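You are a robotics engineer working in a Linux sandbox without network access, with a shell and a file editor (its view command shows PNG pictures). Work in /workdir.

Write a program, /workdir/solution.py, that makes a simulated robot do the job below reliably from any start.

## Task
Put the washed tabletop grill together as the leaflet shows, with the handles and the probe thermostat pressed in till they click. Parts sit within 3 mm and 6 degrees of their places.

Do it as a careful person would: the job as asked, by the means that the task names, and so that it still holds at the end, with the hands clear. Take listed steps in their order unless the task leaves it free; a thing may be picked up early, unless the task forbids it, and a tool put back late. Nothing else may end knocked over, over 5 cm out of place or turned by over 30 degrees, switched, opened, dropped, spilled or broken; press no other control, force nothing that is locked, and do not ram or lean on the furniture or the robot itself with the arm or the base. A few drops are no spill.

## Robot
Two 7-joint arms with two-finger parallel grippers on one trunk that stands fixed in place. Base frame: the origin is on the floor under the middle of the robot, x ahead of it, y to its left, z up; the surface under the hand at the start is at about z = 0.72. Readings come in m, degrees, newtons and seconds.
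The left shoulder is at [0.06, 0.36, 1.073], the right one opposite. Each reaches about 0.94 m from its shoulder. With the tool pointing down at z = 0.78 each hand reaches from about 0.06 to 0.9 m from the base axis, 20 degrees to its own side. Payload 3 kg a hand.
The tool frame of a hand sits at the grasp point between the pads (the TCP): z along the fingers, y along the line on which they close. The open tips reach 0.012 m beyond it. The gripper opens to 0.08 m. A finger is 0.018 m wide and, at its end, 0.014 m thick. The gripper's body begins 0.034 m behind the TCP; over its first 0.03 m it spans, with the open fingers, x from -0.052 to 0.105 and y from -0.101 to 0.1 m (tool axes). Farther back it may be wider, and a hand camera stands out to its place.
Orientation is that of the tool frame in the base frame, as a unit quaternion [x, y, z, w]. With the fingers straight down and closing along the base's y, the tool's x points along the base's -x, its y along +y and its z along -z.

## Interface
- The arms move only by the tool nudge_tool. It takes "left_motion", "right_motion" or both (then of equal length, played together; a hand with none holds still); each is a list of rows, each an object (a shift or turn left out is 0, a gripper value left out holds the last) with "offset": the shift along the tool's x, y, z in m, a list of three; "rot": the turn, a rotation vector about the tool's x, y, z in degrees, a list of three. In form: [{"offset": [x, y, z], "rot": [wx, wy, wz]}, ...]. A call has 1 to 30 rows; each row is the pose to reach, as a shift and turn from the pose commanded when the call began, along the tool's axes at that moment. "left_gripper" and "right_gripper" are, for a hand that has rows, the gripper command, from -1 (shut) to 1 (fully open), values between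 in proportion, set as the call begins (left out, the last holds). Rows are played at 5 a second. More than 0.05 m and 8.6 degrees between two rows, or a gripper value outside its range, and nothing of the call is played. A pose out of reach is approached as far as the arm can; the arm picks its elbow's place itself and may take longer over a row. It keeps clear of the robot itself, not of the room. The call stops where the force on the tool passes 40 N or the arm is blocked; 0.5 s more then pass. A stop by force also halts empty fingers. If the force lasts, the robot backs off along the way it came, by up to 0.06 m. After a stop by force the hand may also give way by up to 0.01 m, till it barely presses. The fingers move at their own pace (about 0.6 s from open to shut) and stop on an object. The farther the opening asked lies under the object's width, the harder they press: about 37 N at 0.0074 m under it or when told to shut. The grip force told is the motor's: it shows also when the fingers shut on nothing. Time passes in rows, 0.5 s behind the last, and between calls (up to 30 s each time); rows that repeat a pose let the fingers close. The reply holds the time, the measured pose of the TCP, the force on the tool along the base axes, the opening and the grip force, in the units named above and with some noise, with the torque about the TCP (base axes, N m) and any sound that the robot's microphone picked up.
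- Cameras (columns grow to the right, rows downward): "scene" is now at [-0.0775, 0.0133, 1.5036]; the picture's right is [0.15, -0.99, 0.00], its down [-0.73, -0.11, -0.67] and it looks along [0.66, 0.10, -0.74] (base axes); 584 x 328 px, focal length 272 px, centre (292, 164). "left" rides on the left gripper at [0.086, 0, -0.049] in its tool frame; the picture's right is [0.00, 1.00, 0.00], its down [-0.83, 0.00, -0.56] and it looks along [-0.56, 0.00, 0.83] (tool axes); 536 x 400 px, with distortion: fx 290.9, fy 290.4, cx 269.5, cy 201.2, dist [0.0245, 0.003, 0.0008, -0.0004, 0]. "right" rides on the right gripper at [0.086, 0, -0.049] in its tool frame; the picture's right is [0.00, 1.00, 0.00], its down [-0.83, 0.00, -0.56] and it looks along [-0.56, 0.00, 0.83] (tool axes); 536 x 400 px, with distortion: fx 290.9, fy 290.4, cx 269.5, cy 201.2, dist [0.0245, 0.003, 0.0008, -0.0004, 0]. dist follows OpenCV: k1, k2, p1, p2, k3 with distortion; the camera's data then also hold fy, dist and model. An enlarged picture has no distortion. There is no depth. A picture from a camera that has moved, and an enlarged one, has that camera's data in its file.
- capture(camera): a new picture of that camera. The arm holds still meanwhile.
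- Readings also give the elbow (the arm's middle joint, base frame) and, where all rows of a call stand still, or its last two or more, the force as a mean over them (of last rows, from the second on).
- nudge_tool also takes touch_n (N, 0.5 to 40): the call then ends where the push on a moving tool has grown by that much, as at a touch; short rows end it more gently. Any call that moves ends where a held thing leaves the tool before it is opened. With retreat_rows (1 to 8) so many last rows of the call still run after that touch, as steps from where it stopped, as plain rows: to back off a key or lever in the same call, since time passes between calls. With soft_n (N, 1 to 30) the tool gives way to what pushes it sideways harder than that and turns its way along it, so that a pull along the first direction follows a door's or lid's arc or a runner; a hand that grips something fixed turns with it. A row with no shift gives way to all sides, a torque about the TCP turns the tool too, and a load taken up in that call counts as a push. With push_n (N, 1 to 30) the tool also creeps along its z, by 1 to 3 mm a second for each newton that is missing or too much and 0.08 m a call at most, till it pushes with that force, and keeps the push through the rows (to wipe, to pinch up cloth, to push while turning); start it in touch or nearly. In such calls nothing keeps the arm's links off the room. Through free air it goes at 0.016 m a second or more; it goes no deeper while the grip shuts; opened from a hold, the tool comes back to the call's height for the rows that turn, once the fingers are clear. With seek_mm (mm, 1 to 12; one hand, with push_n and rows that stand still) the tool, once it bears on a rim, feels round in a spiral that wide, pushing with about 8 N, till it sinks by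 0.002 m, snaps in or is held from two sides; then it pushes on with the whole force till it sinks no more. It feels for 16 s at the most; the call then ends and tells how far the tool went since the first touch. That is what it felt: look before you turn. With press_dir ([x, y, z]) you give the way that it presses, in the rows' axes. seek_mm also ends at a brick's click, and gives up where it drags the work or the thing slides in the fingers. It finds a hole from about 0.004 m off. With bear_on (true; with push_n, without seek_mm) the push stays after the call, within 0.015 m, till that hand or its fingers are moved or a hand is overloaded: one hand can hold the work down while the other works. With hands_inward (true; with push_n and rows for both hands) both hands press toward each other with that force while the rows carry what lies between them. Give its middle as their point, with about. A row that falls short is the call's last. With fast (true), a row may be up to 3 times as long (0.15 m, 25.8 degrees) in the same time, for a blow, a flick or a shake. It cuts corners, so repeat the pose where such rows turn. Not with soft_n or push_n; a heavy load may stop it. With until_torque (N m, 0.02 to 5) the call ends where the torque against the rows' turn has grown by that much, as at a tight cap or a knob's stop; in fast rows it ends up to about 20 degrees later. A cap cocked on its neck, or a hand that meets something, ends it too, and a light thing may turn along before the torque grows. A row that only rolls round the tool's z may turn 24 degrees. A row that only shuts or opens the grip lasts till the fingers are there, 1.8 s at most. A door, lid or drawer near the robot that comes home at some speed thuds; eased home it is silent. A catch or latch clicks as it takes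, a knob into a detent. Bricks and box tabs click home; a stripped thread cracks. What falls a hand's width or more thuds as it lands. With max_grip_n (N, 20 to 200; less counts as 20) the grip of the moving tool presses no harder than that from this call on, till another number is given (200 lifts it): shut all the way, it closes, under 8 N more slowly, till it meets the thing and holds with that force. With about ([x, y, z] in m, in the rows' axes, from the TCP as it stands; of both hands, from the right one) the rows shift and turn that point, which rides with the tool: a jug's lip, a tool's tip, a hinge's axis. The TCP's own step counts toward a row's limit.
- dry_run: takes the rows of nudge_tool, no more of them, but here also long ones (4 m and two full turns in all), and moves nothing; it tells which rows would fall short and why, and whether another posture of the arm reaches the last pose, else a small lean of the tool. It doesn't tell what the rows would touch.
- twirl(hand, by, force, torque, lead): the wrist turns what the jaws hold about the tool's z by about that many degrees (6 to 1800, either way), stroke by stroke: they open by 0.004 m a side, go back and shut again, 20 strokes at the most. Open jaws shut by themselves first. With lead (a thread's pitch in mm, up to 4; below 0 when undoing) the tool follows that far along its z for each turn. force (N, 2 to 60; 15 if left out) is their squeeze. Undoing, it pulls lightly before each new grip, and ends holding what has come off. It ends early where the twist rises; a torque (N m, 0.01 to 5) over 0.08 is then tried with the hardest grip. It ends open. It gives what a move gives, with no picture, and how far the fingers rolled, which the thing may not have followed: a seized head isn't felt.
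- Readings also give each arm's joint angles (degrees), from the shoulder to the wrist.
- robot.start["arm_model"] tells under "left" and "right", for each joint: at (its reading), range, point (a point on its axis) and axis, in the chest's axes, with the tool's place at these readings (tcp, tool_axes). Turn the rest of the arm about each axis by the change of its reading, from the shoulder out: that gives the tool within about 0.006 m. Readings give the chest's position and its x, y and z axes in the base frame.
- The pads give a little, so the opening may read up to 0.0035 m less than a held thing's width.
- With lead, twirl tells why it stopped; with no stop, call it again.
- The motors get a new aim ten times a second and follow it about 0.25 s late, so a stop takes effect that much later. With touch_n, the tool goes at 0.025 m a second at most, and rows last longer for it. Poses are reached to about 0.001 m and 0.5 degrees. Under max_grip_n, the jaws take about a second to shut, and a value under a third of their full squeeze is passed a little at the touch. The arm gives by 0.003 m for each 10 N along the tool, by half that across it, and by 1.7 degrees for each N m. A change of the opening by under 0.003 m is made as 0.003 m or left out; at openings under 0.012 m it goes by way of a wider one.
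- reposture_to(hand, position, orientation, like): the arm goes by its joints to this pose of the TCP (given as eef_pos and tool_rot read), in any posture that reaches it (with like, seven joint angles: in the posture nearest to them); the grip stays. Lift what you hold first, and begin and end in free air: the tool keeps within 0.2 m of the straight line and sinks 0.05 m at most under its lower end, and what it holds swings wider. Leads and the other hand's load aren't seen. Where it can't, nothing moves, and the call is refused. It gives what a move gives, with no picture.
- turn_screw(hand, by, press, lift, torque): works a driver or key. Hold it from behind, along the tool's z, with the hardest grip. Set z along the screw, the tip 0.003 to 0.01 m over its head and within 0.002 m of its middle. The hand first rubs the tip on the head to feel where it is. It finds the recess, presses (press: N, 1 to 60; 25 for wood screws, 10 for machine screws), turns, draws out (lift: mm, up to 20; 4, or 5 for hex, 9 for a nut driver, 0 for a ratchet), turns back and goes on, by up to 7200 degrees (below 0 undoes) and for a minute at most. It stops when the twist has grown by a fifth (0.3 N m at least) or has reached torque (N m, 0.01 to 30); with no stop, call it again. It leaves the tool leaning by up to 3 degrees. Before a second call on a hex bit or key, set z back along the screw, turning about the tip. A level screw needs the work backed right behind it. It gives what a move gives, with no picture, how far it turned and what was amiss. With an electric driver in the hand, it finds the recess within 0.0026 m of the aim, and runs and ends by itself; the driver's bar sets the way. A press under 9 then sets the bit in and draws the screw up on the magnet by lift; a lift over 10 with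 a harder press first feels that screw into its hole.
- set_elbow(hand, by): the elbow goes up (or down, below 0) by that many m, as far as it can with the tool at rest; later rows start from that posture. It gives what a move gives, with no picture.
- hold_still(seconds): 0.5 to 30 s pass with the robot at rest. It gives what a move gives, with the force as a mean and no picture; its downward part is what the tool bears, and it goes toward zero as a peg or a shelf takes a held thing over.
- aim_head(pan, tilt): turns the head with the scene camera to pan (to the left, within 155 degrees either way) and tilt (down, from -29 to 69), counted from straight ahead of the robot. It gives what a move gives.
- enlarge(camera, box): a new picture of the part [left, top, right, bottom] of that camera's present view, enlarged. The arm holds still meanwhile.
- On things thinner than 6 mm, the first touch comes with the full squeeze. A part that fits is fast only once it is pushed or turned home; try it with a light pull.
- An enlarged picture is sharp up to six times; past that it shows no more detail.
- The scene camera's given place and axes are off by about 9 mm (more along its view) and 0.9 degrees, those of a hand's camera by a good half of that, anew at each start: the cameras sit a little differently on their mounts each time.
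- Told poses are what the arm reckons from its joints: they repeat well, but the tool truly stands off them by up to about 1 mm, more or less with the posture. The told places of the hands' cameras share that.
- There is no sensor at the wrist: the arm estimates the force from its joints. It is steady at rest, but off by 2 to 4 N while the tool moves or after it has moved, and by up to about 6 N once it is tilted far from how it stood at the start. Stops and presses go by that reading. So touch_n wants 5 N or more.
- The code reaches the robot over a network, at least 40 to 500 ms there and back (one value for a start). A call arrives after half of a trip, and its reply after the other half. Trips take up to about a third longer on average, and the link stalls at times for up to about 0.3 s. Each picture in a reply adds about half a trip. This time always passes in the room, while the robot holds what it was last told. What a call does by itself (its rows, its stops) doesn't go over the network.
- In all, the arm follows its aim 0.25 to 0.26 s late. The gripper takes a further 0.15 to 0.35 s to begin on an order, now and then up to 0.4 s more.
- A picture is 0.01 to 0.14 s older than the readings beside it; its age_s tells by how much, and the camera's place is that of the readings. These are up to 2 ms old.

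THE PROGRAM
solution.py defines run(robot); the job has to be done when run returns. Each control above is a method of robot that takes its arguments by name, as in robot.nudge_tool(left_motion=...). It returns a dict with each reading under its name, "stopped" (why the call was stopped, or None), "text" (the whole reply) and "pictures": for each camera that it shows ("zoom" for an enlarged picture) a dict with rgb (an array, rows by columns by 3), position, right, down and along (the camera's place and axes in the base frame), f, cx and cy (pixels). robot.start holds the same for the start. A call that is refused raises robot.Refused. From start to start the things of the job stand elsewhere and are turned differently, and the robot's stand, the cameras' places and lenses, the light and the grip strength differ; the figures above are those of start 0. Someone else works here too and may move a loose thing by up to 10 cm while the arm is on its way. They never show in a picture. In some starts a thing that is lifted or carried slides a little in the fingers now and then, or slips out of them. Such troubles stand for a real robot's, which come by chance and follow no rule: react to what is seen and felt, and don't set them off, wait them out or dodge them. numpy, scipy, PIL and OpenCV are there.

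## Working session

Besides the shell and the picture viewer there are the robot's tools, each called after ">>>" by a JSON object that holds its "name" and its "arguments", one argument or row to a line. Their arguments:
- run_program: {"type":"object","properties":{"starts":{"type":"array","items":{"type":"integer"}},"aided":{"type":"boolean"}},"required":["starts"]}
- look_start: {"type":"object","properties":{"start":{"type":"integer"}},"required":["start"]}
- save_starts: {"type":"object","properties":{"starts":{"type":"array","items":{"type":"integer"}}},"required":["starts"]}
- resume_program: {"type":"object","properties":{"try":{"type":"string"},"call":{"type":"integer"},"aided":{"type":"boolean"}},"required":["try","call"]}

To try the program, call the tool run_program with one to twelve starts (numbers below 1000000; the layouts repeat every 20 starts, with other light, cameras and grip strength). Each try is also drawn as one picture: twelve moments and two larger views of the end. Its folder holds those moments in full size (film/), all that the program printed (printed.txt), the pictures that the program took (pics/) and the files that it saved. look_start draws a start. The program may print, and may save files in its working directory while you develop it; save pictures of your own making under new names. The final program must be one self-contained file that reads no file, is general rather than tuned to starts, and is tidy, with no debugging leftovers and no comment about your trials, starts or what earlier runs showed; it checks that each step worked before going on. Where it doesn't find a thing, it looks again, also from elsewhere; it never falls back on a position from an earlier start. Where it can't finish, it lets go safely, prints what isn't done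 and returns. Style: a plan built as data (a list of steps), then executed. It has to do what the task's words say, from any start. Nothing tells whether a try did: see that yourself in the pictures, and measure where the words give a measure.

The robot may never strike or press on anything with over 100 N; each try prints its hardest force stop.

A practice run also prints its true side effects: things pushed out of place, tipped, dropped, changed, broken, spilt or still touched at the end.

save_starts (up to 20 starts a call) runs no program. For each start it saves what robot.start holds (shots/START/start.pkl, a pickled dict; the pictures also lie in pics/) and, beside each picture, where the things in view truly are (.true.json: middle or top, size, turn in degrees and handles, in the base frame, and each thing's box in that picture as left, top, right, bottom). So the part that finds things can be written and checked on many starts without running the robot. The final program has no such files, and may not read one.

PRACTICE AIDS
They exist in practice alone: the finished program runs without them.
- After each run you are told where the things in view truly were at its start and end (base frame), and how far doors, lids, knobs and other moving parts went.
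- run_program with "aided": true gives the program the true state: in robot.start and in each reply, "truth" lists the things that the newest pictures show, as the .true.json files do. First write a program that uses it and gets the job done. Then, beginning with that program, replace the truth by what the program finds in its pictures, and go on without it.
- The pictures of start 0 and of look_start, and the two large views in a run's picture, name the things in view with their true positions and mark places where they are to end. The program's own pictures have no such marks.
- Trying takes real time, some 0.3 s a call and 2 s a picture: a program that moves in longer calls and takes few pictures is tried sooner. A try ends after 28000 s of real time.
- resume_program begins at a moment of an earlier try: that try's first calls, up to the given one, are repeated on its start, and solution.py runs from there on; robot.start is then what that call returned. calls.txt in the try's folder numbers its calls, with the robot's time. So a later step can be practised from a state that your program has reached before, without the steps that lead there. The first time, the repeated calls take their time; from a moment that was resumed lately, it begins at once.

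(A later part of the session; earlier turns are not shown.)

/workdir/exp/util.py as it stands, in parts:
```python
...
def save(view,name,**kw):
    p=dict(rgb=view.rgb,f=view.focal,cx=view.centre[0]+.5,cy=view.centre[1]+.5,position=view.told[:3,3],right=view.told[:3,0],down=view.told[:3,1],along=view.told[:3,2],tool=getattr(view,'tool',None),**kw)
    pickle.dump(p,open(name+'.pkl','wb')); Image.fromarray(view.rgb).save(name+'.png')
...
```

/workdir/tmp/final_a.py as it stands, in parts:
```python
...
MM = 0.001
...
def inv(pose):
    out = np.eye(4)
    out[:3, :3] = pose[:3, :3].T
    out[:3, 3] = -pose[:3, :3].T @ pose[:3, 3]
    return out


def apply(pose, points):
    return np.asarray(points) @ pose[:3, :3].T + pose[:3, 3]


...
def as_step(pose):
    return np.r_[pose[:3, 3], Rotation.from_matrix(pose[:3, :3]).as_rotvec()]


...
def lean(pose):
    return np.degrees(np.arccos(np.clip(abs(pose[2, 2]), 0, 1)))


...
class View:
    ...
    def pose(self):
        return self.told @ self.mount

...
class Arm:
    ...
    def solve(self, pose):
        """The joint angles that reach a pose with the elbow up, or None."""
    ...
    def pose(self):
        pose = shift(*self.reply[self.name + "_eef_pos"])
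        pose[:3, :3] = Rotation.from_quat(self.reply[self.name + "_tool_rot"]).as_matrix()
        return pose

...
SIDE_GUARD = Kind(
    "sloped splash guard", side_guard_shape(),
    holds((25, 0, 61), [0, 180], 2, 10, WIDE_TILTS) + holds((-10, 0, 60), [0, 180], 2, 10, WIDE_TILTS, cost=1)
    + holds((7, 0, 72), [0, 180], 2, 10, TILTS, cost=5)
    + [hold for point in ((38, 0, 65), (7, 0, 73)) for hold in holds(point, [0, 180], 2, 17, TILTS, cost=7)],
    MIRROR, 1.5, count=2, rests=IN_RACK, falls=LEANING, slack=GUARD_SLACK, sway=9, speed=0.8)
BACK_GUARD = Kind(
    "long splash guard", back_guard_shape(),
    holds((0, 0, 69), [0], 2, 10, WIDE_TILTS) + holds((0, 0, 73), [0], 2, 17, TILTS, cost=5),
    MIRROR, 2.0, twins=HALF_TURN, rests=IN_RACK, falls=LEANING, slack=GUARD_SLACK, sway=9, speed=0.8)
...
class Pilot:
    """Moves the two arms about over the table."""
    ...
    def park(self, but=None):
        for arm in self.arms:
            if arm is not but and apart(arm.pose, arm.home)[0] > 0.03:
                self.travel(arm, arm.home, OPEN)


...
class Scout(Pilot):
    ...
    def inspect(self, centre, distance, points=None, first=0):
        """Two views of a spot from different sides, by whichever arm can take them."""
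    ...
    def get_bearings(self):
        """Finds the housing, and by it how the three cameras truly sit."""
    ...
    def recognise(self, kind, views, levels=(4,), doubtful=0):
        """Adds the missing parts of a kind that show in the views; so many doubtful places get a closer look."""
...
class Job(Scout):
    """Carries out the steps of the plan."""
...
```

```bash
cd /workdir && cat > exp/mont.py <<'E'
import sys,glob,os
from PIL import Image,ImageDraw
d,lo,hi,out=sys.argv[1],int(sys.argv[2]),int(sys.argv[3]),sys.argv[4]
fs=[f for f in sorted(glob.glob(d+'/pics/*.png')) if lo<=int(os.path.basename(f)[:3])<=hi]
W,H,C=400,300,4
im=Image.new('RGB',(W*C,H*((len(fs)+C-1)//C)))
for i,f in enumerate(fs):
    p=Image.open(f).convert('RGB'); p.thumbnail((W,H)); ImageDraw.Draw(p).text((2,2),os.path.basename(f),fill='cyan'); im.paste(p,(i%C*W,i//C*H))
im.save(out)
print(len(fs))
E
ls runs/034_start187/pics/*.png | tail -44 | xargs -n1 basename | tr '\n' ' '; sed -n 285,326p runs/034_start187/calls.txt | tr '\n' ';'; python3 exp/mont.py runs/034_start187 338 400 tmp/m1.png;  python3 exp/mont.py runs/034_start196 335 386 tmp/m2.png
```

```text
298_zoom.png 301_zoom.png 302_zoom.png 309_zoom.png 310_zoom.png 314_zoom.png 315_zoom.png 324_zoom.png 325_zoom.png 328_zoom.png 329_zoom.png 338_zoom.png 339_zoom.png 343_zoom.png 344_zoom.png 353_zoom.png 355_zoom.png 357_zoom.png 359_zoom.png 361_zoom.png 364_zoom.png 366_zoom.png 368_zoom.png 370_zoom.png 373_zoom.png 375_zoom.png 377_zoom.png 379_zoom.png 382_zoom.png 384_zoom.png 386_zoom.png 388_zoom.png 391_zoom.png 393_zoom.png 395_zoom.png 397_zoom.png 399_zoom.png 402_zoom.png 404_zoom.png 406_zoom.png 408_zoom.png 410_zoom.png 412_zoom.png 415_zoom.png 285 605.0 s nudge_tool;286 607.7 s nudge_tool;287 609.1 s nudge_tool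;288 612.7 s nudge_tool;289 612.9 s enlarge;290 613.4 s enlarge;291 615.0 s nudge_tool;292 616.5 s nudge_tool;293 616.7 s enlarge;294 617.2 s enlarge;295 618.8 s nudge_tool;296 622.2 s nudge_tool;297 624.7 s nudge_tool;298 626.0 s nudge_tool;299 629.1 s nudge_tool;300 630.8 s nudge_tool;301 632.7 s nudge_tool;302 632.9 s enlarge;303 633.4 s enlarge;304 644.2 s nudge_tool;305 646.1 s nudge_tool;306 649.7 s nudge_tool;307 650.0 s enlarge;308 650.4 s enlarge;309 652.1 s nudge_tool;310 654.4 s nudge_tool;311 657.1 s nudge_tool;312 658.9 s nudge_tool;313 660.8 s nudge_tool;314 662.7 s nudge_tool;315 666.3 s nudge_tool;316 666.5 s enlarge;317 669.9 s nudge_tool;318 670.1 s enlarge;319 673.4 s nudge_tool;320 673.7 s enlarge;321 676.0 s nudge_tool;322 676.2 s enlarge;323 679.7 s nudge_tool;324 679.9 s enlarge;325 712.3 s nudge_tool;326 712.6 s enlarge;26
20
```

View /workdir/tmp/m1.png

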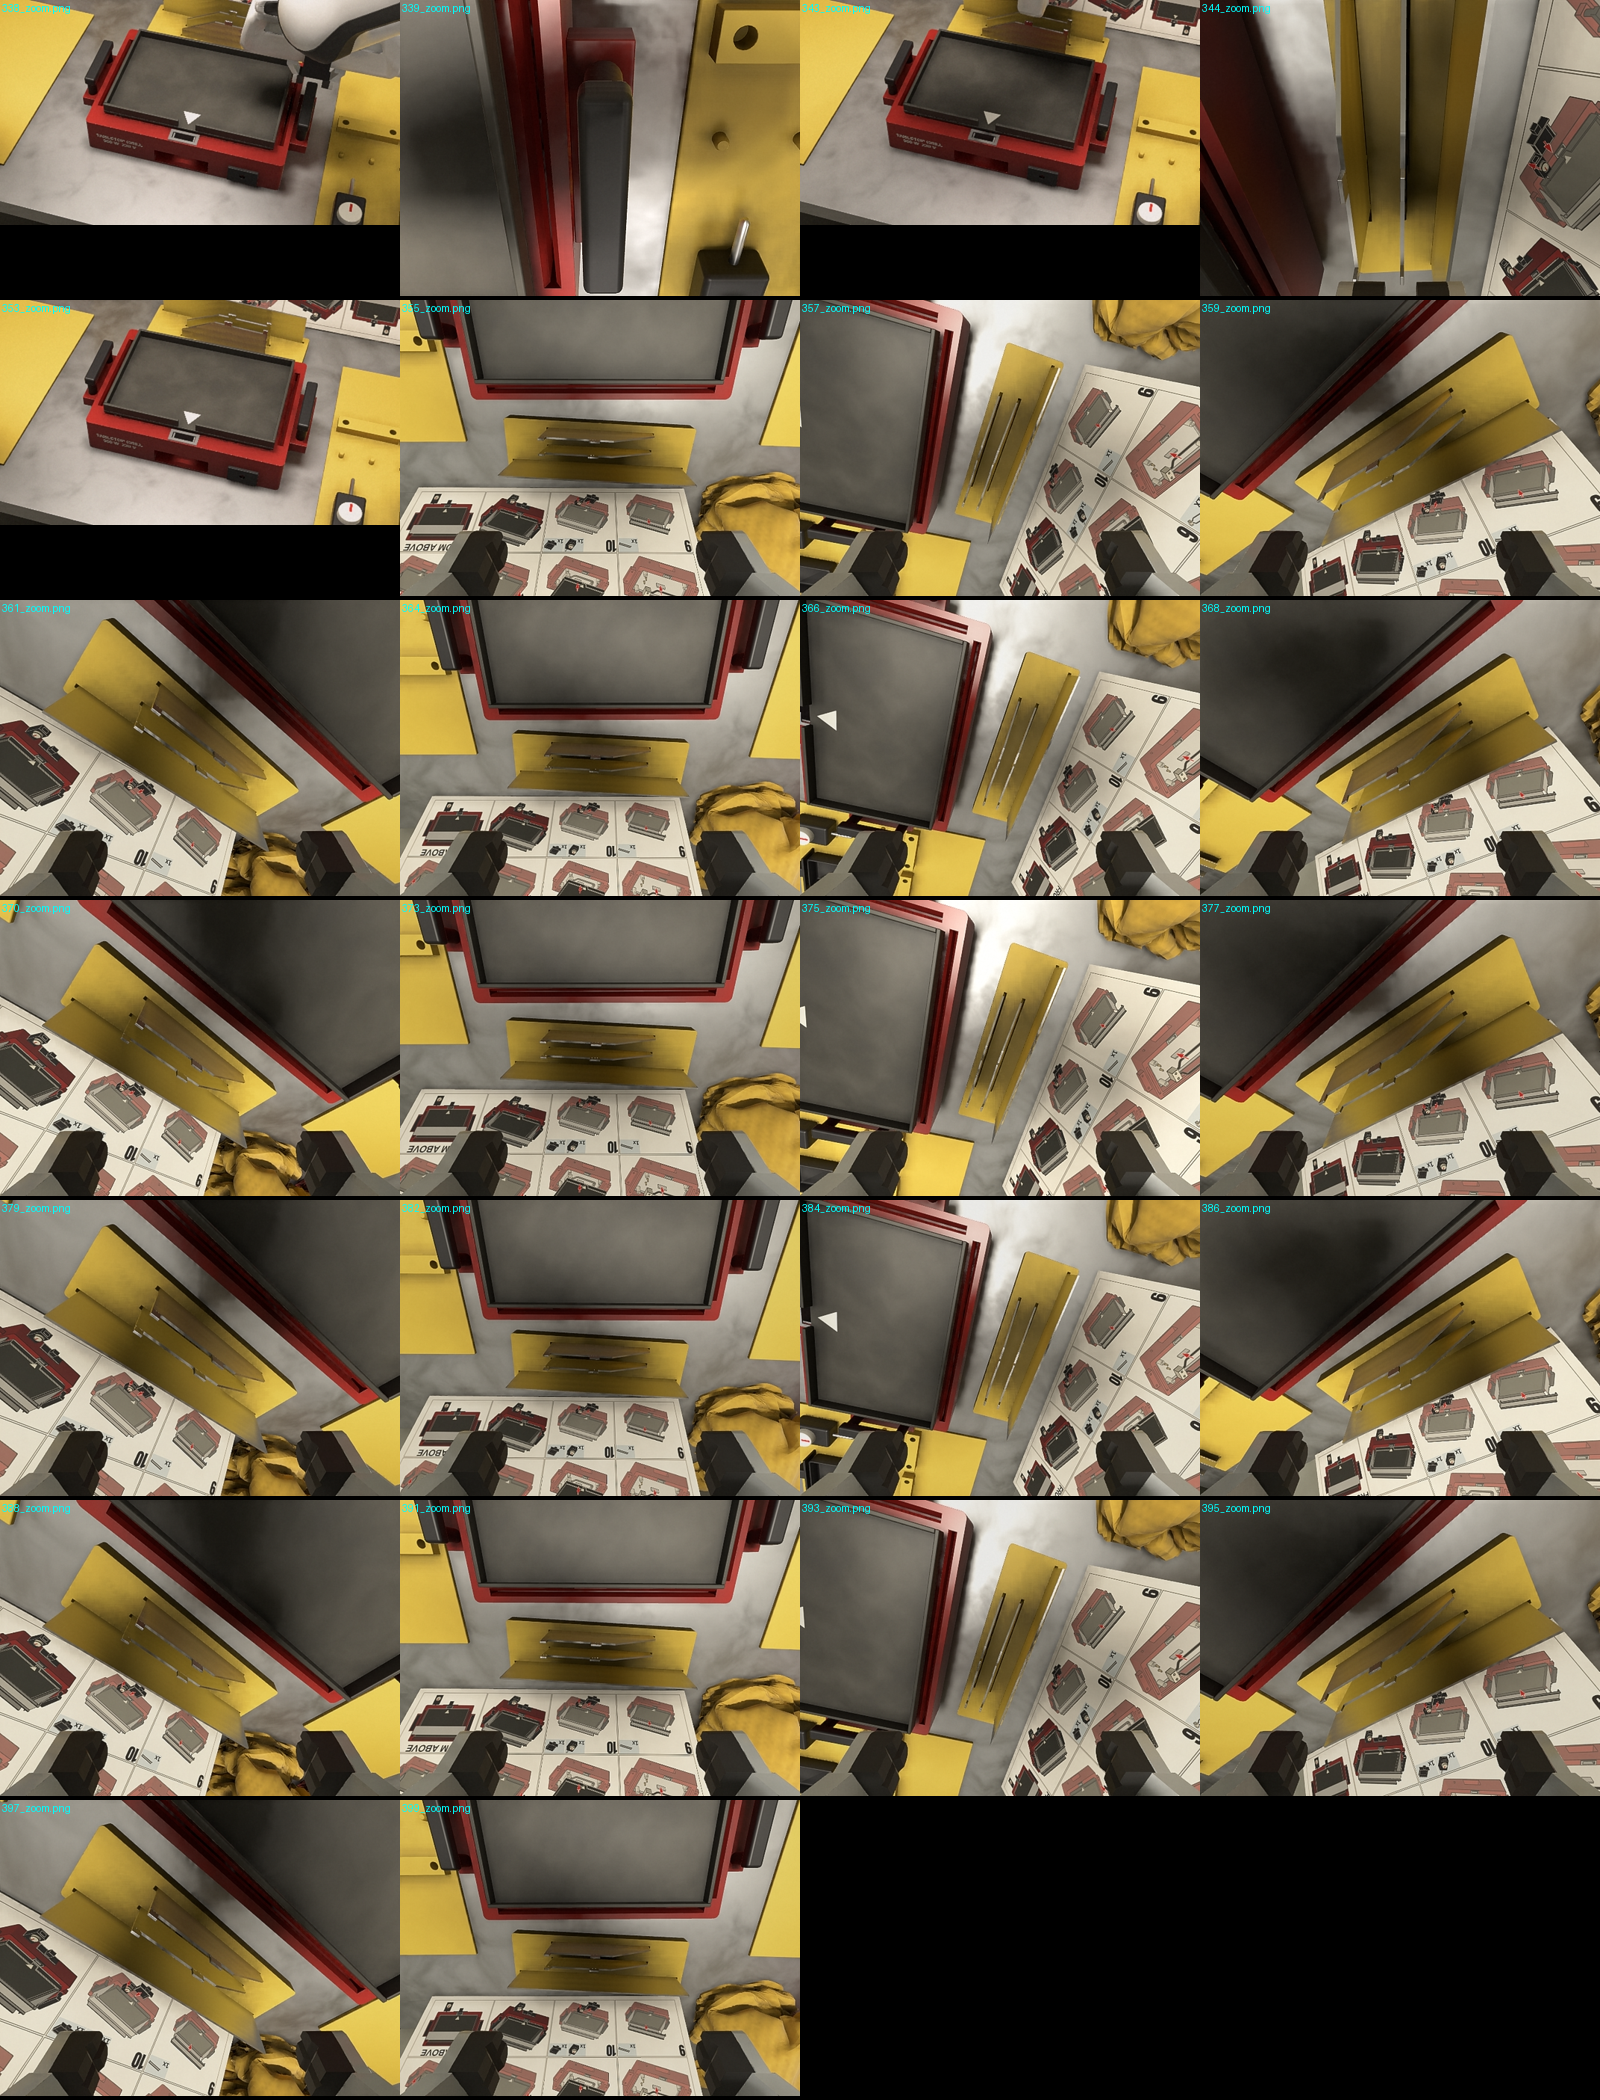

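View /workdir/tmp/m2.png

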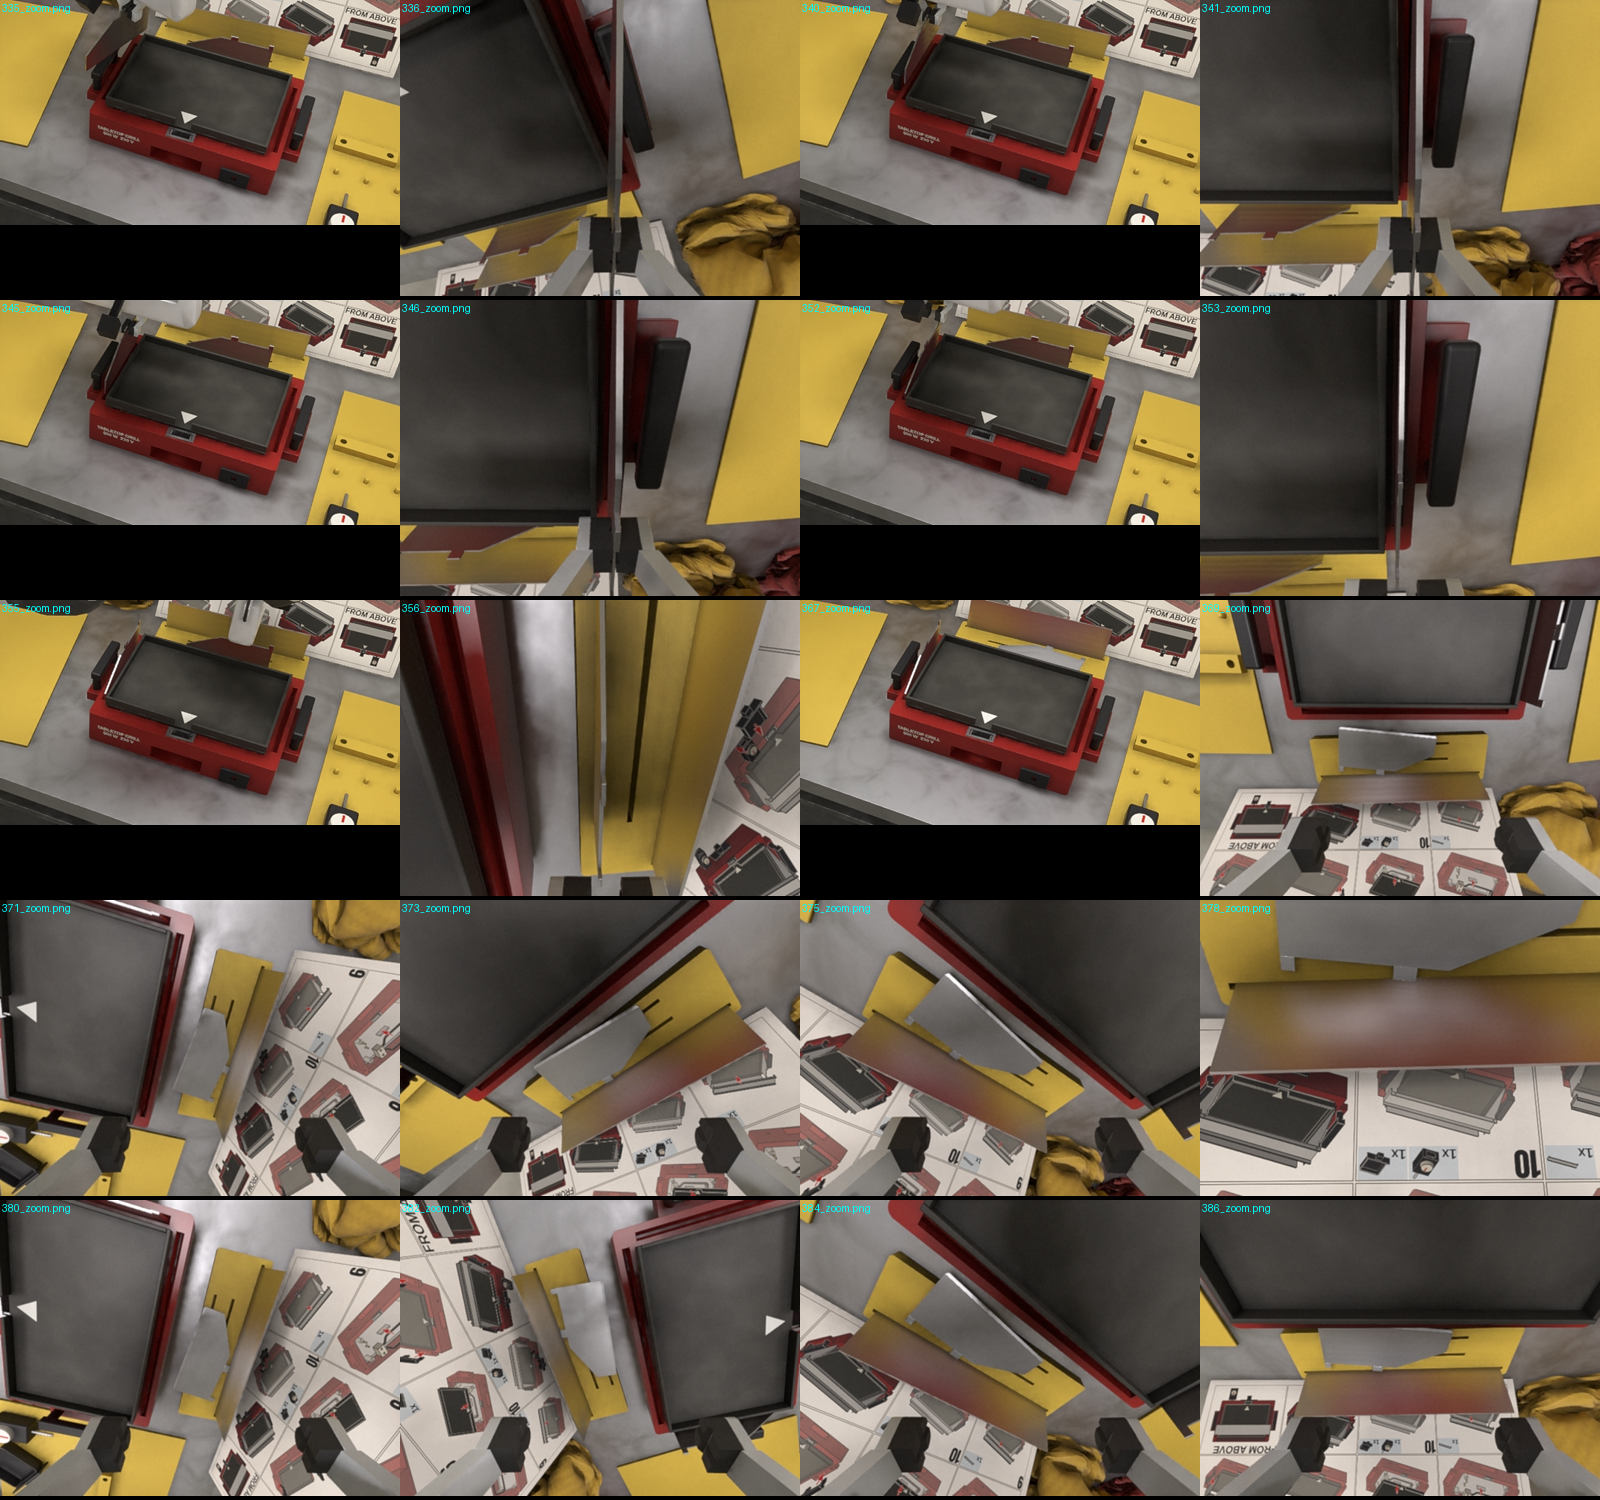

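```bash
cd /workdir && sed -n 1,110p src/d_vision.py; cat runs/034_start187/pics/344_zoom.json; ls runs/034_start187/pics/*.png | head -50 | xargs -n1 basename | tr '\n' ' '; tail -12 exp/trace.py
```

```text
# --------------------------------------------------------------------------------------------------------- vision

class View:
    """A picture without distortion. Its camera's told pose is mended by the shared array mount."""

    def __init__(self, picture, mount=None, blockers=()):
        self.rgb = np.ascontiguousarray(picture["rgb"])
        self.smooth = cv2.GaussianBlur(self.rgb.astype(np.float32), (0, 0), 0.7)
        self.focal = picture["f"]
        self.centre = np.array([picture["cx"], picture["cy"]]) - 0.5
        self.size = np.array(self.rgb.shape[1::-1])
        u, _, v = np.linalg.svd(np.c_[picture["right"], picture["down"], picture["along"]])
        self.told = shift(*picture["position"])
        self.told[:3, :3] = u @ v
        self.mount = np.eye(4) if mount is None else mount
        self.blockers = list(blockers)
        self.usual = float(np.median(self.smooth[::3, ::3].max(2)))
        grain = cv2.Sobel(self.smooth, cv2.CV_32F, 1, 0, scale=1 / 8)
        self.grain = max(float(np.percentile(np.linalg.norm(grain[::3, ::3], axis=2), 30)), 0.3)

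    @property
    def pose(self):
        return self.told @ self.mount

    def project(self, points):
        local = apply(inv(self.pose), points)
        return self.focal * local[..., :2] / np.maximum(local[..., 2:], 1e-3) + self.centre

    def shows(self, points, border=4, others=()):
        """Which points lie in the picture and are hidden by nothing that is known."""
        pixels = self.project(points)
        seen = np.all((pixels > border) & (pixels < self.size - 1 - border), -1)
        for shape, pose in self.blockers + list(others):
            back = inv(pose)
            seen[seen] = ~shape.hides(apply(back, self.pose[:3, 3]), apply(back, points[seen]), 0.4 * MM)
        return seen

    def sample(self, pixels, image=None):
        pixels = pixels.astype(np.float32)
        image = self.smooth if image is None else image
        return cv2.remap(image, pixels[..., 0], pixels[..., 1], cv2.INTER_LINEAR, borderMode=cv2.BORDER_REPLICATE)

    def colours(self, points):
        return self.sample(self.project(np.reshape(points, (1, -1, 3))))[0]

    def ground(self, pixels, height):
        """Where the rays through the pixels meet a level plane."""
        pixels = np.atleast_2d(pixels)
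        rays = np.c_[(pixels - self.centre) / self.focal, np.ones(len(pixels))] @ self.pose[:3, :3].T
        return self.pose[:3, 3] + rays * ((height - self.pose[2, 3]) / np.minimum(rays[:, 2:], -0.05))


class Edges:
    """The edges of a shape that a view should show, and the picture's contrast across each of them.

    Offsets are counted in pixels, or in steps of FINEST where the pixels are finer than the shapes are exact.
    Where other things stand in front, an edge's red side tells it from their outlines.
    """
    STEP, FINEST = 0.5, 0.4 * MM

    def __init__(self, view, shape, pose, reach, others=()):
        to_camera = inv(view.pose) @ pose
        eye = inv(to_camera)[:3, 3]
        points, tangents, bright, marks, red = shape.outline(eye, pose[2, :3])
        seen = np.linalg.norm(np.cross(unit(points - eye), tangents), axis=1) > 0.25
        seen[seen] = view.shows(apply(pose, points[seen]), others=others)
        seen[seen] = ~shape.hides(eye, points[seen], -0.12 * MM)
        self.index, self.count = np.flatnonzero(seen), int(seen.sum())
        points, tangents, bright, self.marks, red = (each[seen] for each in (points, tangents, bright, marks, red))
        self.pixels = view.project(apply(pose, points))
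        along = unit(view.project(apply(pose, points + tangents * 1e-4)) - self.pixels)
        self.normals = along[:, ::-1] * (-1, 1)
        local = apply(to_camera, points)
        coarse = np.maximum(self.FINEST * view.focal / local[:, 2:], 1)
        pull = np.c_[self.normals, -np.sum(self.normals * local[:, :2], 1) / local[:, 2]]
        pull *= view.focal / local[:, 2:] / coarse
        self.by_camera = -np.c_[pull, np.cross(local, pull)]
        pull = pull @ to_camera[:3, :3]
        self.by_pose = np.c_[pull, np.cross(points, pull)]
        self.polarity = np.sign(np.round(np.sum(pull * bright, 1), 6))
        self.floor = 1.2 * view.grain + 0.8
        self.offsets = np.arange(-int(reach / self.STEP) - 1, int(reach / self.STEP) + 2) * self.STEP
        self.contrast = np.zeros((self.count, len(self.offsets)))
        if self.count:
            across = np.r_[self.offsets - self.STEP, self.offsets[-2:] + self.STEP]
            line = self.pixels[:, None] + across[:, None] * (coarse * self.normals)[:, None]
            colour = sum(view.sample(line + k * (coarse * along)[:, None]) for k in (-1.5, 0, 1.5)) / 3
            change = (colour[:, 2:] - colour[:, :-2]) / (2 * self.STEP)
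            self.contrast = np.linalg.norm(change, axis=2)
            self.contrast[change.sum(2) * self.polarity[:, None] < 0] = 0
            if red.any() and others:
                side = np.sign(np.round(np.sum(pull * red, 1, keepdims=True), 6))
                beside = view.sample(line[:, 1:-1] + (2 * side * coarse * self.normals)[:, None])
                self.contrast[(beside[..., 0] < 1.1 * beside[..., 1] + 6) & (side != 0)] = 0

    def response(self):
        return self.contrast ** 2 / (self.contrast ** 2 + (2.5 * self.floor) ** 2)

    def nearest(self, width):
        """For each edge point the offset of the best edge near it, in pixels, and how clear that edge is."""
        c = self.contrast
        peaks = (c[:, 1:-1] >= c[:, :-2]) & (c[:, 1:-1] > c[:, 2:]) & (c[:, 1:-1] > self.floor)
        merit = peaks * np.sqrt(c[:, 1:-1]) * np.exp(-0.5 * (self.offsets[1:-1] / width) ** 2)
        rows, best = np.arange(self.count), merit.argmax(1) + 1
        left, top, right = (c[rows, best + k] for k in (-1, 0, 1))
        part = np.clip(0.5 * (left - right) / np.minimum(left - 2 * top + right, -1e-6), -0.5, 0.5)
        return self.offsets[best] + part * self.STEP, peaks.any(1) * self.response()[rows, best]

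    def weigh(self, width):
        """Offsets, and weights for them that fade where an edge lies farther off than width."""
{"position": [0.7325, 0.2243, 0.89], "right": [0.997, -0.0519, 0.0573], "down": [-0.0752, -0.8254, 0.5595], "along": [0.0183, -0.5621, -0.8269], "f": 354.5, "cx": 267.7, "cy": 242.9, "age_s": 0.043}000_left.png 000_right.png 000_scene.png 003_zoom.png 004_zoom.png 007_zoom.png 010_zoom.png 013_zoom.png 015_zoom.png 016_zoom.png 021_zoom.png 024_zoom.png 027_zoom.png 029_zoom.png 030_zoom.png 033_zoom.png 034_zoom.png 035_zoom.png 038_zoom.png 040_zoom.png 043_zoom.png 045_zoom.png 049_zoom.png 052_zoom.png 056_zoom.png 057_zoom.png 060_zoom.png 063_zoom.png 065_zoom.png 068_zoom.png 070_zoom.png 074_zoom.png 075_zoom.png 084_zoom.png 085_zoom.png 088_zoom.png 089_zoom.png 095_zoom.png 096_zoom.png 098_zoom.png 099_zoom.png 108_zoom.png 110_zoom.png 113_zoom.png 114_zoom.png 121_zoom.png 122_zoom.png 125_zoom.png 126_zoom.png 136_zoom.png         if any(w in t['name'] for w in words):
            d=(np.array(t['centre'])-H['centre'])*1000; out.append('%s(%.0f,%.0f,%.0f|%.0f,%s)'%(t['name'].replace(' ','_'),c*d[0]+s_*d[1],-s_*d[0]+c*d[1],d[2]+31,t['yaw']-H['yaw']-90,t['tilt']))
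    return ' '.join(out)
_wd=Job.withdraw
def withdraw(s):
    _wd(s); log('TRUTH',truth_now(s))
Job.withdraw=withdraw
_sr=Job.set_right
def set_right(s,arm,part,grasp,opening):
    log(' LOOK',part.kind.name,arm.name,'seat',[p[1] for p in SEATS].index(part.place),'call',G['r'].n); ok=_sr(s,arm,part,grasp,opening); log('  SITS',ok); return ok
Job.set_right=set_right
PLAN[:]=[(getattr(Job,a.__name__),*r) for a,*r in PLAN]
```

```bash
cd /workdir && cat src/e_arm.py; grep -n "def side_guard_shape" -A32 src/c_parts.py; grep -n "def finger_shape" -A14 src/c_parts.py
```

```text
# ----------------------------------------------------------------------------------------------------------- arms

class Camera:
    """A camera on a carrier: a hand, or for the head camera the robot's base."""

    def __init__(self, robot, name, carrier):
        self.robot, self.name = robot, name
        self.first = View(robot.start["pictures"][name])
        self.place = inv(carrier) @ self.first.told
        self.mount = np.eye(4)
        self.focal_scale = 1.0

    def picture(self, carrier, points=None, most=5.0):
        frame = self.first.size
        low, high = np.zeros(2), frame.astype(float)
        if points is not None:
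            local = apply(inv(carrier @ self.place @ self.mount), points)
            pixels = self.first.focal * local[:, :2] / np.maximum(local[:, 2:], 0.02) + self.first.centre
            pixels = np.clip(pixels, low, high)
            size = frame * np.clip(np.max((np.ptp(pixels, axis=0) + 10) / frame), 1 / most, 1)
            low = np.clip((pixels.min(0) + pixels.max(0) - size) / 2, 0, frame - size)
            high = low + size
        box = [int(round(v)) for v in (*low, *high)]
        view = View(self.robot.enlarge(camera=self.name, box=box)["pictures"]["zoom"], self.mount)
        view.focal *= self.focal_scale
        return view


class Arm:
    """One arm with its hand and camera. Moves are given as poses of the tool in the base frame."""
    ROW_SHIFT, ROW_TURN = 0.044, 7.8

    def __init__(self, robot, name):
        self.robot, self.name = robot, name
        self.side = 1 if name == "left" else -1
        self.reply = robot.start
        model = robot.start["arm_model"][name]
        chest = shift(*robot.start["chest position"])
        chest[:3, :3] = np.array(robot.start["chest axes"]).T
        tool = shift(*model["tcp"])
        tool[:3, :3] = Rotation.from_matrix(np.array(model["tool_axes"]).T).as_matrix()
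        self.rest_tool = chest @ tool
        self.rest_angles = np.array(model["at"])
        self.points = apply(chest, model["point"])
        self.axes = unit(np.array(model["axis"])) @ chest[:3, :3].T
        self.limits = np.array(model["range"])
        self.camera = Camera(robot, name, self.pose)
        self.aim = None                 # the commanded pose, while the tool is pressed away from it
        self.load = None                # the part in the fingers
        self.hold = None                # how it was grasped
        self.grip = None                # its pose in the tool's frame
        self.clicked = False
        self.mends = []                 # tool poses, how far the tool truly stood off them, and how sure that is
        self.home = shift(0.42, 0.46 * self.side, 1.02) @ DOWN

    # kinematics

    def forward(self, angles):
        """The tool's pose, and the points and axes of the joints."""
        moved, points, axes = np.eye(4), np.zeros((7, 3)), np.zeros((7, 3))
        for i, change in enumerate(np.radians(angles - self.rest_angles)):
            points[i], axes[i] = moved[:3, :3] @ self.points[i] + moved[:3, 3], moved[:3, :3] @ self.axes[i]
            joint = np.eye(4)
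            joint[:3, :3] = cv2.Rodrigues(self.axes[i] * change)[0]
            joint[:3, 3] = self.points[i] - joint[:3, :3] @ self.points[i]
            moved = moved @ joint
        return moved @ self.rest_tool, points, axes

    def solve(self, pose):
        """The joint angles that reach a pose with the elbow up, or None."""
        towards = pose[:3, 3] - 0.2 * pose[:3, 2] - self.points[0]
        if np.linalg.norm(towards) > 0.83:
            return None
        swing = np.degrees(np.arctan2(towards[1], towards[0])) * self.axes[0, 2]
        angles = np.array([swing, 20.0, 0.0, 110.0, 0.0, 50.0, 0.0])
        reached, _, axes = self.forward(angles)
        rest = Rotation.from_matrix(pose[:3, :3] @ reached[:3, :3].T).as_quat()
        angles[6] = np.degrees(2 * np.arctan2(rest[:3] @ axes[6], rest[3]))
        pull = np.array([0, 0, 1, 0, 0.08, 0, 0]) * 3e-5
        for _ in range(30):
            reached, points, axes = self.forward(angles)
            error = np.r_[pose[:3, 3] - reached[:3, 3], cv2.Rodrigues(pose[:3, :3] @ reached[:3, :3].T)[0].ravel()]
            if np.linalg.norm(error) < 2e-4:
                middle = self.limits[6].mean()
                angles[6] = (angles[6] - middle + 180) % 360 - 180 + middle
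                return angles
            slopes = np.c_[np.cross(axes, reached[:3, 3] - points), axes]
            step = np.linalg.solve(slopes @ slopes.T + np.diag(pull + 5e-6), slopes @ error - pull * np.radians(angles))
            angles += np.degrees(step) * min(1, 0.5 / np.abs(step).max())
            angles[3] = max(angles[3], 29.0)
        return None

    def strain(self, pose):
        """How awkward a pose is: near zero where it is easy, infinite where it is not to be used."""
        angles = self.solve(pose)
        if angles is None:
            return np.inf
        room = np.minimum(angles - self.limits[:, 0], self.limits[:, 1] - angles)
        margins = np.array([room.min() - 3, (angles[3] - 38) * 0.8, angles[5] + 10, (115 - abs(angles[4])) * 0.6])
        return np.inf if margins.min() < 0 else float(np.sum((np.maximum(25 - margins, 0) / 12) ** 2))

    def usual_mend(self, pose):
        """The shift from a told pose to the true one, as it has been seen to be in postures like that one."""
        weights = [sure * np.exp(-(apart(pose, other)[1] / 60) ** 2) for other, _, sure in self.mends]
        total = sum((weight * off for weight, (_, off, _) in zip(weights, self.mends)), np.zeros(3))
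        return shift(*total / (sum(weights) + 1))

    # readings

    @property
    def pose(self):
        pose = shift(*self.reply[self.name + "_eef_pos"])
        pose[:3, :3] = Rotation.from_quat(self.reply[self.name + "_tool_rot"]).as_matrix()
        return pose

    @property
    def angles(self):
        return np.array(self.reply[self.name + "_joint angles"])

    @property
    def force(self):
        return np.array(self.reply[self.name + "_wrist_force"])

    @property
    def opening(self):
        return self.reply[self.name + "_finger_gap"] / MM

    @property
    def squeezes(self):
        return self.reply[self.name + "_gripper_force"] > 5

    def bodies(self, tool, gap=None):
        """The hand at a pose, with what it holds."""
        hand = [(finger_shape(round(self.opening if gap is None else gap)), tool), (PALM, tool)]
        return hand + ([(self.load.kind.shape, tool @ self.grip)] if self.load else [])

    def limbs(self):
        """The upper arm and the forearm where they are now."""
        shape, points = Shape(1000), self.forward(self.angles)[1] / MM
        shape.rod(points[1], points[3], 150)
        shape.rod(points[3], points[5], 130)
        return shape, np.eye(4)

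    # moves

    def note(self, reply):
        """Takes in the reply to a move; returns why the move was stopped, if it was."""
        self.reply, self.aim = reply, None
        self.clicked |= bool(re.search(r"heard:.*(snap|click)", reply["text"]))
        if self.load:
            self.load.pose = self.pose @ self.grip
            if "left the tool" in (reply["stopped"] or ""):
                part, self.load = self.load, None
                raise Lost(part, "slipped out of the fingers")
        return reply["stopped"]

    def play(self, poses, gap=None, **options):
        """Plays one call of rows; returns why it was stopped, if it was."""
        back = inv(self.pose if self.aim is None else self.aim)
        steps = [as_step(back @ pose) for pose in poses]
        options[self.name + "_motion"] = [{"offset": s[:3].tolist(), "rot": np.degrees(s[3:]).tolist()} for s in steps]
        if gap is not None:
            options[self.name + "_gripper"] = float(np.clip(2 * gap / OPEN - 1, -1, 1))
        try:
            stopped = self.note(self.robot.nudge_tool(**options))
        except self.robot.Refused as refusal:
            raise Trouble("a move of the %s hand was refused (%s)" % (self.name, refusal))
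        pressed = np.linalg.norm(self.force) > 9 and apart(self.pose, poses[-1])[0] < 0.015
        if pressed and not stopped and "push_n" not in options:
            self.aim = poses[-1]
        return stopped

    def pace(self, path, speed=1.0):
        """Rows along a list of poses, which begin and end gently."""
        path = [self.pose] + list(path)
        steps = [as_step(inv(a) @ b) for a, b in zip(path, path[1:])]
        sizes = [max(np.linalg.norm(s[:3]) / self.ROW_SHIFT, np.degrees(np.linalg.norm(s[3:])) / self.ROW_TURN, 1e-6)
                 for s in steps]
        marks = np.r_[0, np.cumsum(sizes)] / speed
        count = int(np.ceil(marks[-1] + 1))
        strides = np.ones(count)
        strides[[0, -1]] = 0.5
        poses = []
        for at in np.cumsum(strides) / strides.sum() * marks[-1]:
            i = min(np.searchsorted(marks, at, "right") - 1, len(steps) - 1)
            poses.append(path[i] @ as_pose(steps[i] * (at - marks[i]) / (marks[i + 1] - marks[i])))
        return poses

    def go(self, *path, speed=1.0, gap=None, rest=1, **options):
        """Moves along straight pieces through the poses; returns why it was stopped, if it was."""
        poses = self.pace(path, speed) + [path[-1]] * rest
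        while poses:
            count = len(poses) if len(poses) <= 30 and self.short_turn(poses) else 20
            part, poses = poses[:count], poses[count:]
            stopped = self.play(part, gap, **options)
            if stopped:
                return stopped
            distance, angle = apart(self.pose, part[-1])
            if poses and (distance > 0.004 or angle > 0.5):
                if distance > 0.02 or angle > 5:
                    return "fell short"
                poses.insert(0, part[-1])
        return None

    def short_turn(self, poses):
        return max(apart(self.pose, pose)[1] for pose in poses) < 170

    def move(self, *path, **options):
        """Like go, for a way that has to be free."""
        stopped = self.go(*path, **options)
        if stopped:
            raise Trouble("the %s hand could not go on (%s)" % (self.name, stopped))

    def settle(self, pose):
        """Goes gently to a pose, and once more if the joints have stuck short of it."""
        for _ in range(2):
            self.move(pose, speed=0.3)
            distance, angle = apart(self.pose, pose)
            if distance < 1 * MM and angle < 0.6:
                break

    def feel(self, pose, force, stride=1.2, expected=np.inf):
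        """Creeps to a pose, by so many millimetres a row, till it is there or the push has grown by the force.

        The felt force is noisy, so a touch that comes more than the expected millimetres early is tried again.
        """
        stopped = self.go(pose, speed=stride * MM / self.ROW_SHIFT, touch_n=force)
        if stopped and apart(self.pose, pose)[0] > expected * MM:
            return self.feel(pose, force + 1, stride)
        return stopped

    def seek(self, direction, force):
        """Feels round for the opening that the held part has missed, and pushes it in."""
        self.play([self.pose] * 3, push_n=force, seek_mm=4, press_dir=(direction @ self.pose[:3, :3]).tolist())

    def swing(self, tool, start, end):
        """Tips a hanging part up or down, from one share of its angle to another; tool is the pose at the first."""
        if not self.hold.hang:
            return tool
        level = tool @ self.grip @ inv(self.hold.tip(start))
        path = [level @ self.hold.tip(share) @ inv(self.grip) for share in np.linspace(start, end, 8)]
        self.go(*path[1:], speed=0.25, touch_n=20)
        return path[-1]

    def set_gap(self, gap):
        self.play([self.pose] * 4, gap)

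    def route(self, pose, height):
        """A path at a height from over the tool to over a pose, on which the wrist turns as its joints allow."""
        start, goal = self.solve(self.pose), self.solve(pose)
        if goal is None:
            raise Trouble("a pose is out of the %s arm's reach" % self.name)
        start = self.angles if start is None else start
        a, b = self.pose[:3, 3], pose[:3, 3]
        a, b = np.r_[a[:2], max(a[2], height)], np.r_[b[:2], max(b[2], height)]
        first, last = (inv(self.forward(angles)[0]) @ end for angles, end in ((start, self.pose), (goal, pose)))
        path = []
        for share in np.linspace(0, 1, 9):
            between = self.forward(start + (goal - start) * share)[0]
            between = between @ as_pose(as_step(first) * (1 - share) + as_step(last) * share)
            if self.load and self.hold.hang:
                between = turn(z=heading(between) - heading(self.pose)) @ self.pose
            between[:3, 3] = a + (b - a) * share
            path.append(between)
        return path

    def raise_elbow(self):
        """Brings the elbow back up if it has swung to a side."""
        angles = self.solve(self.pose)
        if angles is None:
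            return
        if np.linalg.norm(self.forward(angles)[1][3] - self.forward(self.angles)[1][3]) > 0.06:
            self.note(self.robot.set_elbow(hand=self.name, by=0.2))

    # pictures

    def viewpoint(self, target, bearing, slant, distance, roll=0.0):
        """The tool pose from which the camera looks at a target, along a bearing and a slant from straight down."""
        eye = shift(*target) @ turn(z=bearing) @ turn(y=-slant) @ turn(z=90) @ turn(x=180) @ turn(z=roll)
        return eye @ shift(z=-distance) @ inv(self.camera.place @ self.camera.mount)

    def picture(self, points=None):
        """An enlarged picture that takes in the points, or the camera's whole view."""
        view = self.camera.picture(self.pose, points)
        view.tool = view.told @ inv(self.camera.place)
        view.blockers = [(finger_shape(round(self.opening)), view.tool)]
        return view


104:def side_guard_shape():
105-    s = Shape(2)
106-    s.prism([(-70, -1, 0), (70, -1, 0), (70, -1, 62), (-15, -1, 62), (-70, -1, 30)], (0, 2, 0))
107-    s.box((1, 13), (-1, 1), (62, 70), mark=1)
108-    s.box((63, 70), (-1, 1), (62, 70), mark=1)
109-    for y in (1, -1):
110-        for a, b in (((70, 20), (70, 62)), ((63, 62), (13, 62)), ((1, 62), (-15, 62)), ((-15, 62), (-70, 30)),
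111-                     ((-70, 30), (-70, 20))):
112-            s.line((a[0], y, a[1]), (b[0], y, b[1]))
113-    return s
114-
115-
116-def back_guard_shape():
117-    s = Shape(2.5)
118-    s.block((-120, 120), (-1, 1), (0, 70))
119-    for y in (1, -1):
120-        s.line((-120, y, 70), (120, y, 70))
121-        for x in (120, -120):
122-            s.line((x, y, 20), (x, y, 70), mark=1)
123-    return s
124-
125-
126-def warmer_shape():
127-    s = Shape(3, slides=[*range(-115, 0, 13), *range(11, 116, 13)])
128-    s.block((-23, 23), (-139, 139), (10, 11.7))
129-    for side in (1, -1):
130-        s.box(sorted((23 * side, 21.1 * side)), (-139, 139), (10, 20))
131-        s.block((-23, 23), sorted((138.8 * side, 137 * side)), (0, 11.7))
132-        s.loop([(x, 138.8 * side, z) for x, z in ((-23, 0), (-23, 11.7), (23, 11.7), (23, 0))], mark=1)
133-    return s
134-
135-
136-def thermostat_shape():
165:def finger_shape(gap):
166-    """Both fingers in the tool's frame, at an opening in whole millimetres."""
167-    s = Shape(3)
168-    for side in (1, -1):
169-        near = gap / 2
170-        s.block((-9, 9), sorted((near * side, (near + 14) * side)), (-7, 12))
171-        s.prism([(-10.5, (near + y) * side, z) for y, z in ((1, -7), (15, -7), (28, -34), (6, -34))], (21, 0, 0))
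172-    return s
173-
174-
175-def palm_shape():
176-    """The gripper's body, the box on its one side, the camera on its stalk, and the wrist."""
177-    s = Shape()
178-    s.prism([(-20, -101, -33.5), (20, -101, -33.5), (33, -101, -110), (-33, -101, -110)], (0, 202, 0))
179-    s.block((-53, -20), (-18, 18), (-88, -44.5))
```

>>> {"name": "save_starts", "arguments": {
  "starts": [187]
}}

```text
shots/187: start.pkl, pics/000_scene.true.json, pics/000_right.true.json, pics/000_left.true.json
```

```bash
cd /workdir && cat > exp/replay.py <<'E'
import sys,glob,os,json,pickle,time
import numpy as np
from PIL import Image
exec(''.join(open(f).read() for f in sorted(glob.glob('/workdir/src/[a-y]_*.py'))))
np.set_printoptions(precision=1,suppress=True,linewidth=200)
def rel(A,B): s=as_step(inv(A)@B); return np.r_[s[:3]*1000,np.degrees(s[3:])].round(1)
def load(f):
    p=json.load(open(f[:-3]+'json')); p['rgb']=np.array(Image.open(f).convert('RGB')); return p
class Fake:
    Refused=RuntimeError
    def __init__(s,d,n):
        s.start=pickle.load(open('shots/%d/start.pkl'%n,'rb')); s.files=[f for f in sorted(glob.glob(d+'/pics/*_zoom.png'))]; s.i=0
    def seek(s,k): s.i=next(i for i,f in enumerate(s.files) if int(os.path.basename(f)[:3])>=k)
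    def enlarge(s,camera,box):
        f=s.files[s.i]; s.i+=1; p=load(f); print('  pic',camera,os.path.basename(f),p['position'],flush=True); return {'pictures':{'zoom':p}}
def travel(s,arm,pose,gap=None):
    if pose is not arm.home: s.park(but=arm)
    r=dict(arm.reply); r[arm.name+'_eef_pos']=pose[:3,3]; r[arm.name+'_tool_rot']=Rotation.from_matrix(pose[:3,:3]).as_quat(); a=arm.solve(pose)
    if a is not None: r[arm.name+'_joint angles']=a
    if gap: r[arm.name+'_finger_gap']=gap*MM
    arm.reply=r
Pilot.travel=travel
E
cat > tmp/r187.py <<'E'
exec(open('/workdir/exp/replay.py').read())
r=Fake('runs/034_start187',187); job=Job(r); job.get_bearings(); b=job.bench
print(b.housing)
r.seek(43)
views=job.inspect(apply(b.table,(0.16,0,0.01)),0.24)
for k in (BACK_GUARD,SIDE_GUARD): job.recognise(k,views)
for p in b.parts: print(p.kind.name,p.middle*1000,rel(b.housing,p.pose),'lean',lean(p.pose))
pickle.dump(dict(housing=b.housing,table=b.table,parts=[(p.kind.name,p.pose) for p in b.parts],cams=[(c.place,c.mount,c.focal_scale) for c in(job.arms[1].camera,job.arms[0].camera,job.head)]),open('tmp/s187.pkl','wb'))
E
ls shots/187; time python3 tmp/r187.py; grep -i -A8 "splash" shots/187/pics/000_scene.true.json | tr -d ' \n' | cut -c1-1500
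```

```text
pics
start.pkl
  pic scene 003_zoom.png [-0.083, 0.0243, 1.4995]
  pic scene 004_zoom.png [-0.0829, 0.0242, 1.4995]
  pic left 007_zoom.png [0.5068, 0.1983, 1.0594]
  pic left 010_zoom.png [0.4493, 0.097, 1.0295]
  pic left 013_zoom.png [0.5486, 0.3371, 1.0181]
  pic left 015_zoom.png [0.7056, 0.2804, 1.0184]
  pic left 016_zoom.png [0.7056, 0.2804, 1.0185]
  pic right 021_zoom.png [0.5105, 0.1078, 1.0586]
  pic right 024_zoom.png [0.4142, 0.1744, 1.0299]
  pic right 027_zoom.png [0.6116, 0.0038, 1.0177]
  pic right 029_zoom.png [0.7272, 0.1252, 1.0176]
  pic right 030_zoom.png [0.7272, 0.125, 1.0179]
  pic scene 033_zoom.png [-0.0829, 0.0242, 1.4995]
  pic scene 034_zoom.png [-0.083, 0.0242, 1.4995]
  pic scene 035_zoom.png [-0.083, 0.0242, 1.4995]
[[ 1.  -0.   0.   0.6]
 [ 0.   1.  -0.   0.2]
 [-0.   0.   1.   0.7]
 [ 0.   0.   0.   1. ]]
  pic left 043_zoom.png [0.63, 0.1666, 0.962]
  pic left 045_zoom.png [0.7003, 0.2579, 0.9621]
long splash guard [762.8 160.6 760.5] [201.   -5.5   5.2  -4.6  -4.3  86.8] lean 5.665221435615709
sloped splash guard [713.  164.  760.3] [150.5  -2.2   4.9   3.3  -3.9 -93. ] lean 4.52472609617187
sloped splash guard [737.3 162.9 760. ] [174.1  -3.    4.6   2.8  -2.8 -93. ] lean 3.455385945890267
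{"time_s":0.0,"things":[{"name":"grillhousing","centre":[0.565,0.165,0.751],"size":[0.328,0.2,0.062],"yaw":-90.0,"tilt":0,"foot_top_z":[0.72,0.782],"box":[264,128,342,181]},{"name":"cookingplate","centre":[0.493,0.541,0.739],"size":[0.24,0.162,0.026],"yaw":-92.0,"tilt":0,"foot_top_z":[0.726,0.752],"box":[185,130,251,169]},{"name":"heatreflector","centre":[0.66,0.564,0.735],"size":[0.22,0.14,0.019],"yaw":-93.0,"tilt":0,"foot_top_z":[0.726,0.745],"box":[204,112,257,140]},{"name":"insulator","centre":[0.569,-0.038,0.739],"size":[0.018,0.018,0.026],"yaw":21.0,"tilt":0,"foot_top_z":[0.726,0.752]},{"name":"insulator","centre":[0.538,-0.18,0.739],"size":[0.018,0.018,0.026],"yaw":22.0,"tilt":0,"foot_top_z":[0.726,0.752],"box":[379,174,385,181]},{"name":"insulator","centre":[0.55,-0.136,0.739],"size":[0.018,0.018,0.026],"yaw":-90.0,"tilt":0,"foot_top_z":[0.726,0.752],"box":[368,169,374,176]},{"name":"insulator","centre":[0.533,-0.041,0.739],"size":[0.018,0.018,0.026],"yaw":37.0,"tilt":0,"foot_top_z":[0.726,0.752]},{"name":"heatingelement","centre":[0.686,-0.136,0.737],"size":[0.171,0.078,0.022],"yaw":-90.0,"tilt":0,"foot_top_z":[0.726,0.748],"box":[353,141,393,159]},{"name":"greasechute","centre":[0.432,0.006,0.733],"size":[0.04,0.018,0.026],"yaw":68.0,"tilt":0,"foot_top_z":[0.72,0.746],"box":[327,183,338,192]},{"name":"greasecup","centre":[0.454,-0.175,0.739],"size":[0.088,0.103,0.026],"yaw":-90.0,"tilt":0,"foot_top_z":[0.726,0.752],"box":[367,181,392,206]},{"name":"bunwarmer","centr
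real	0m30.259s
user	0m45.180s
sys	0m1.720s
```

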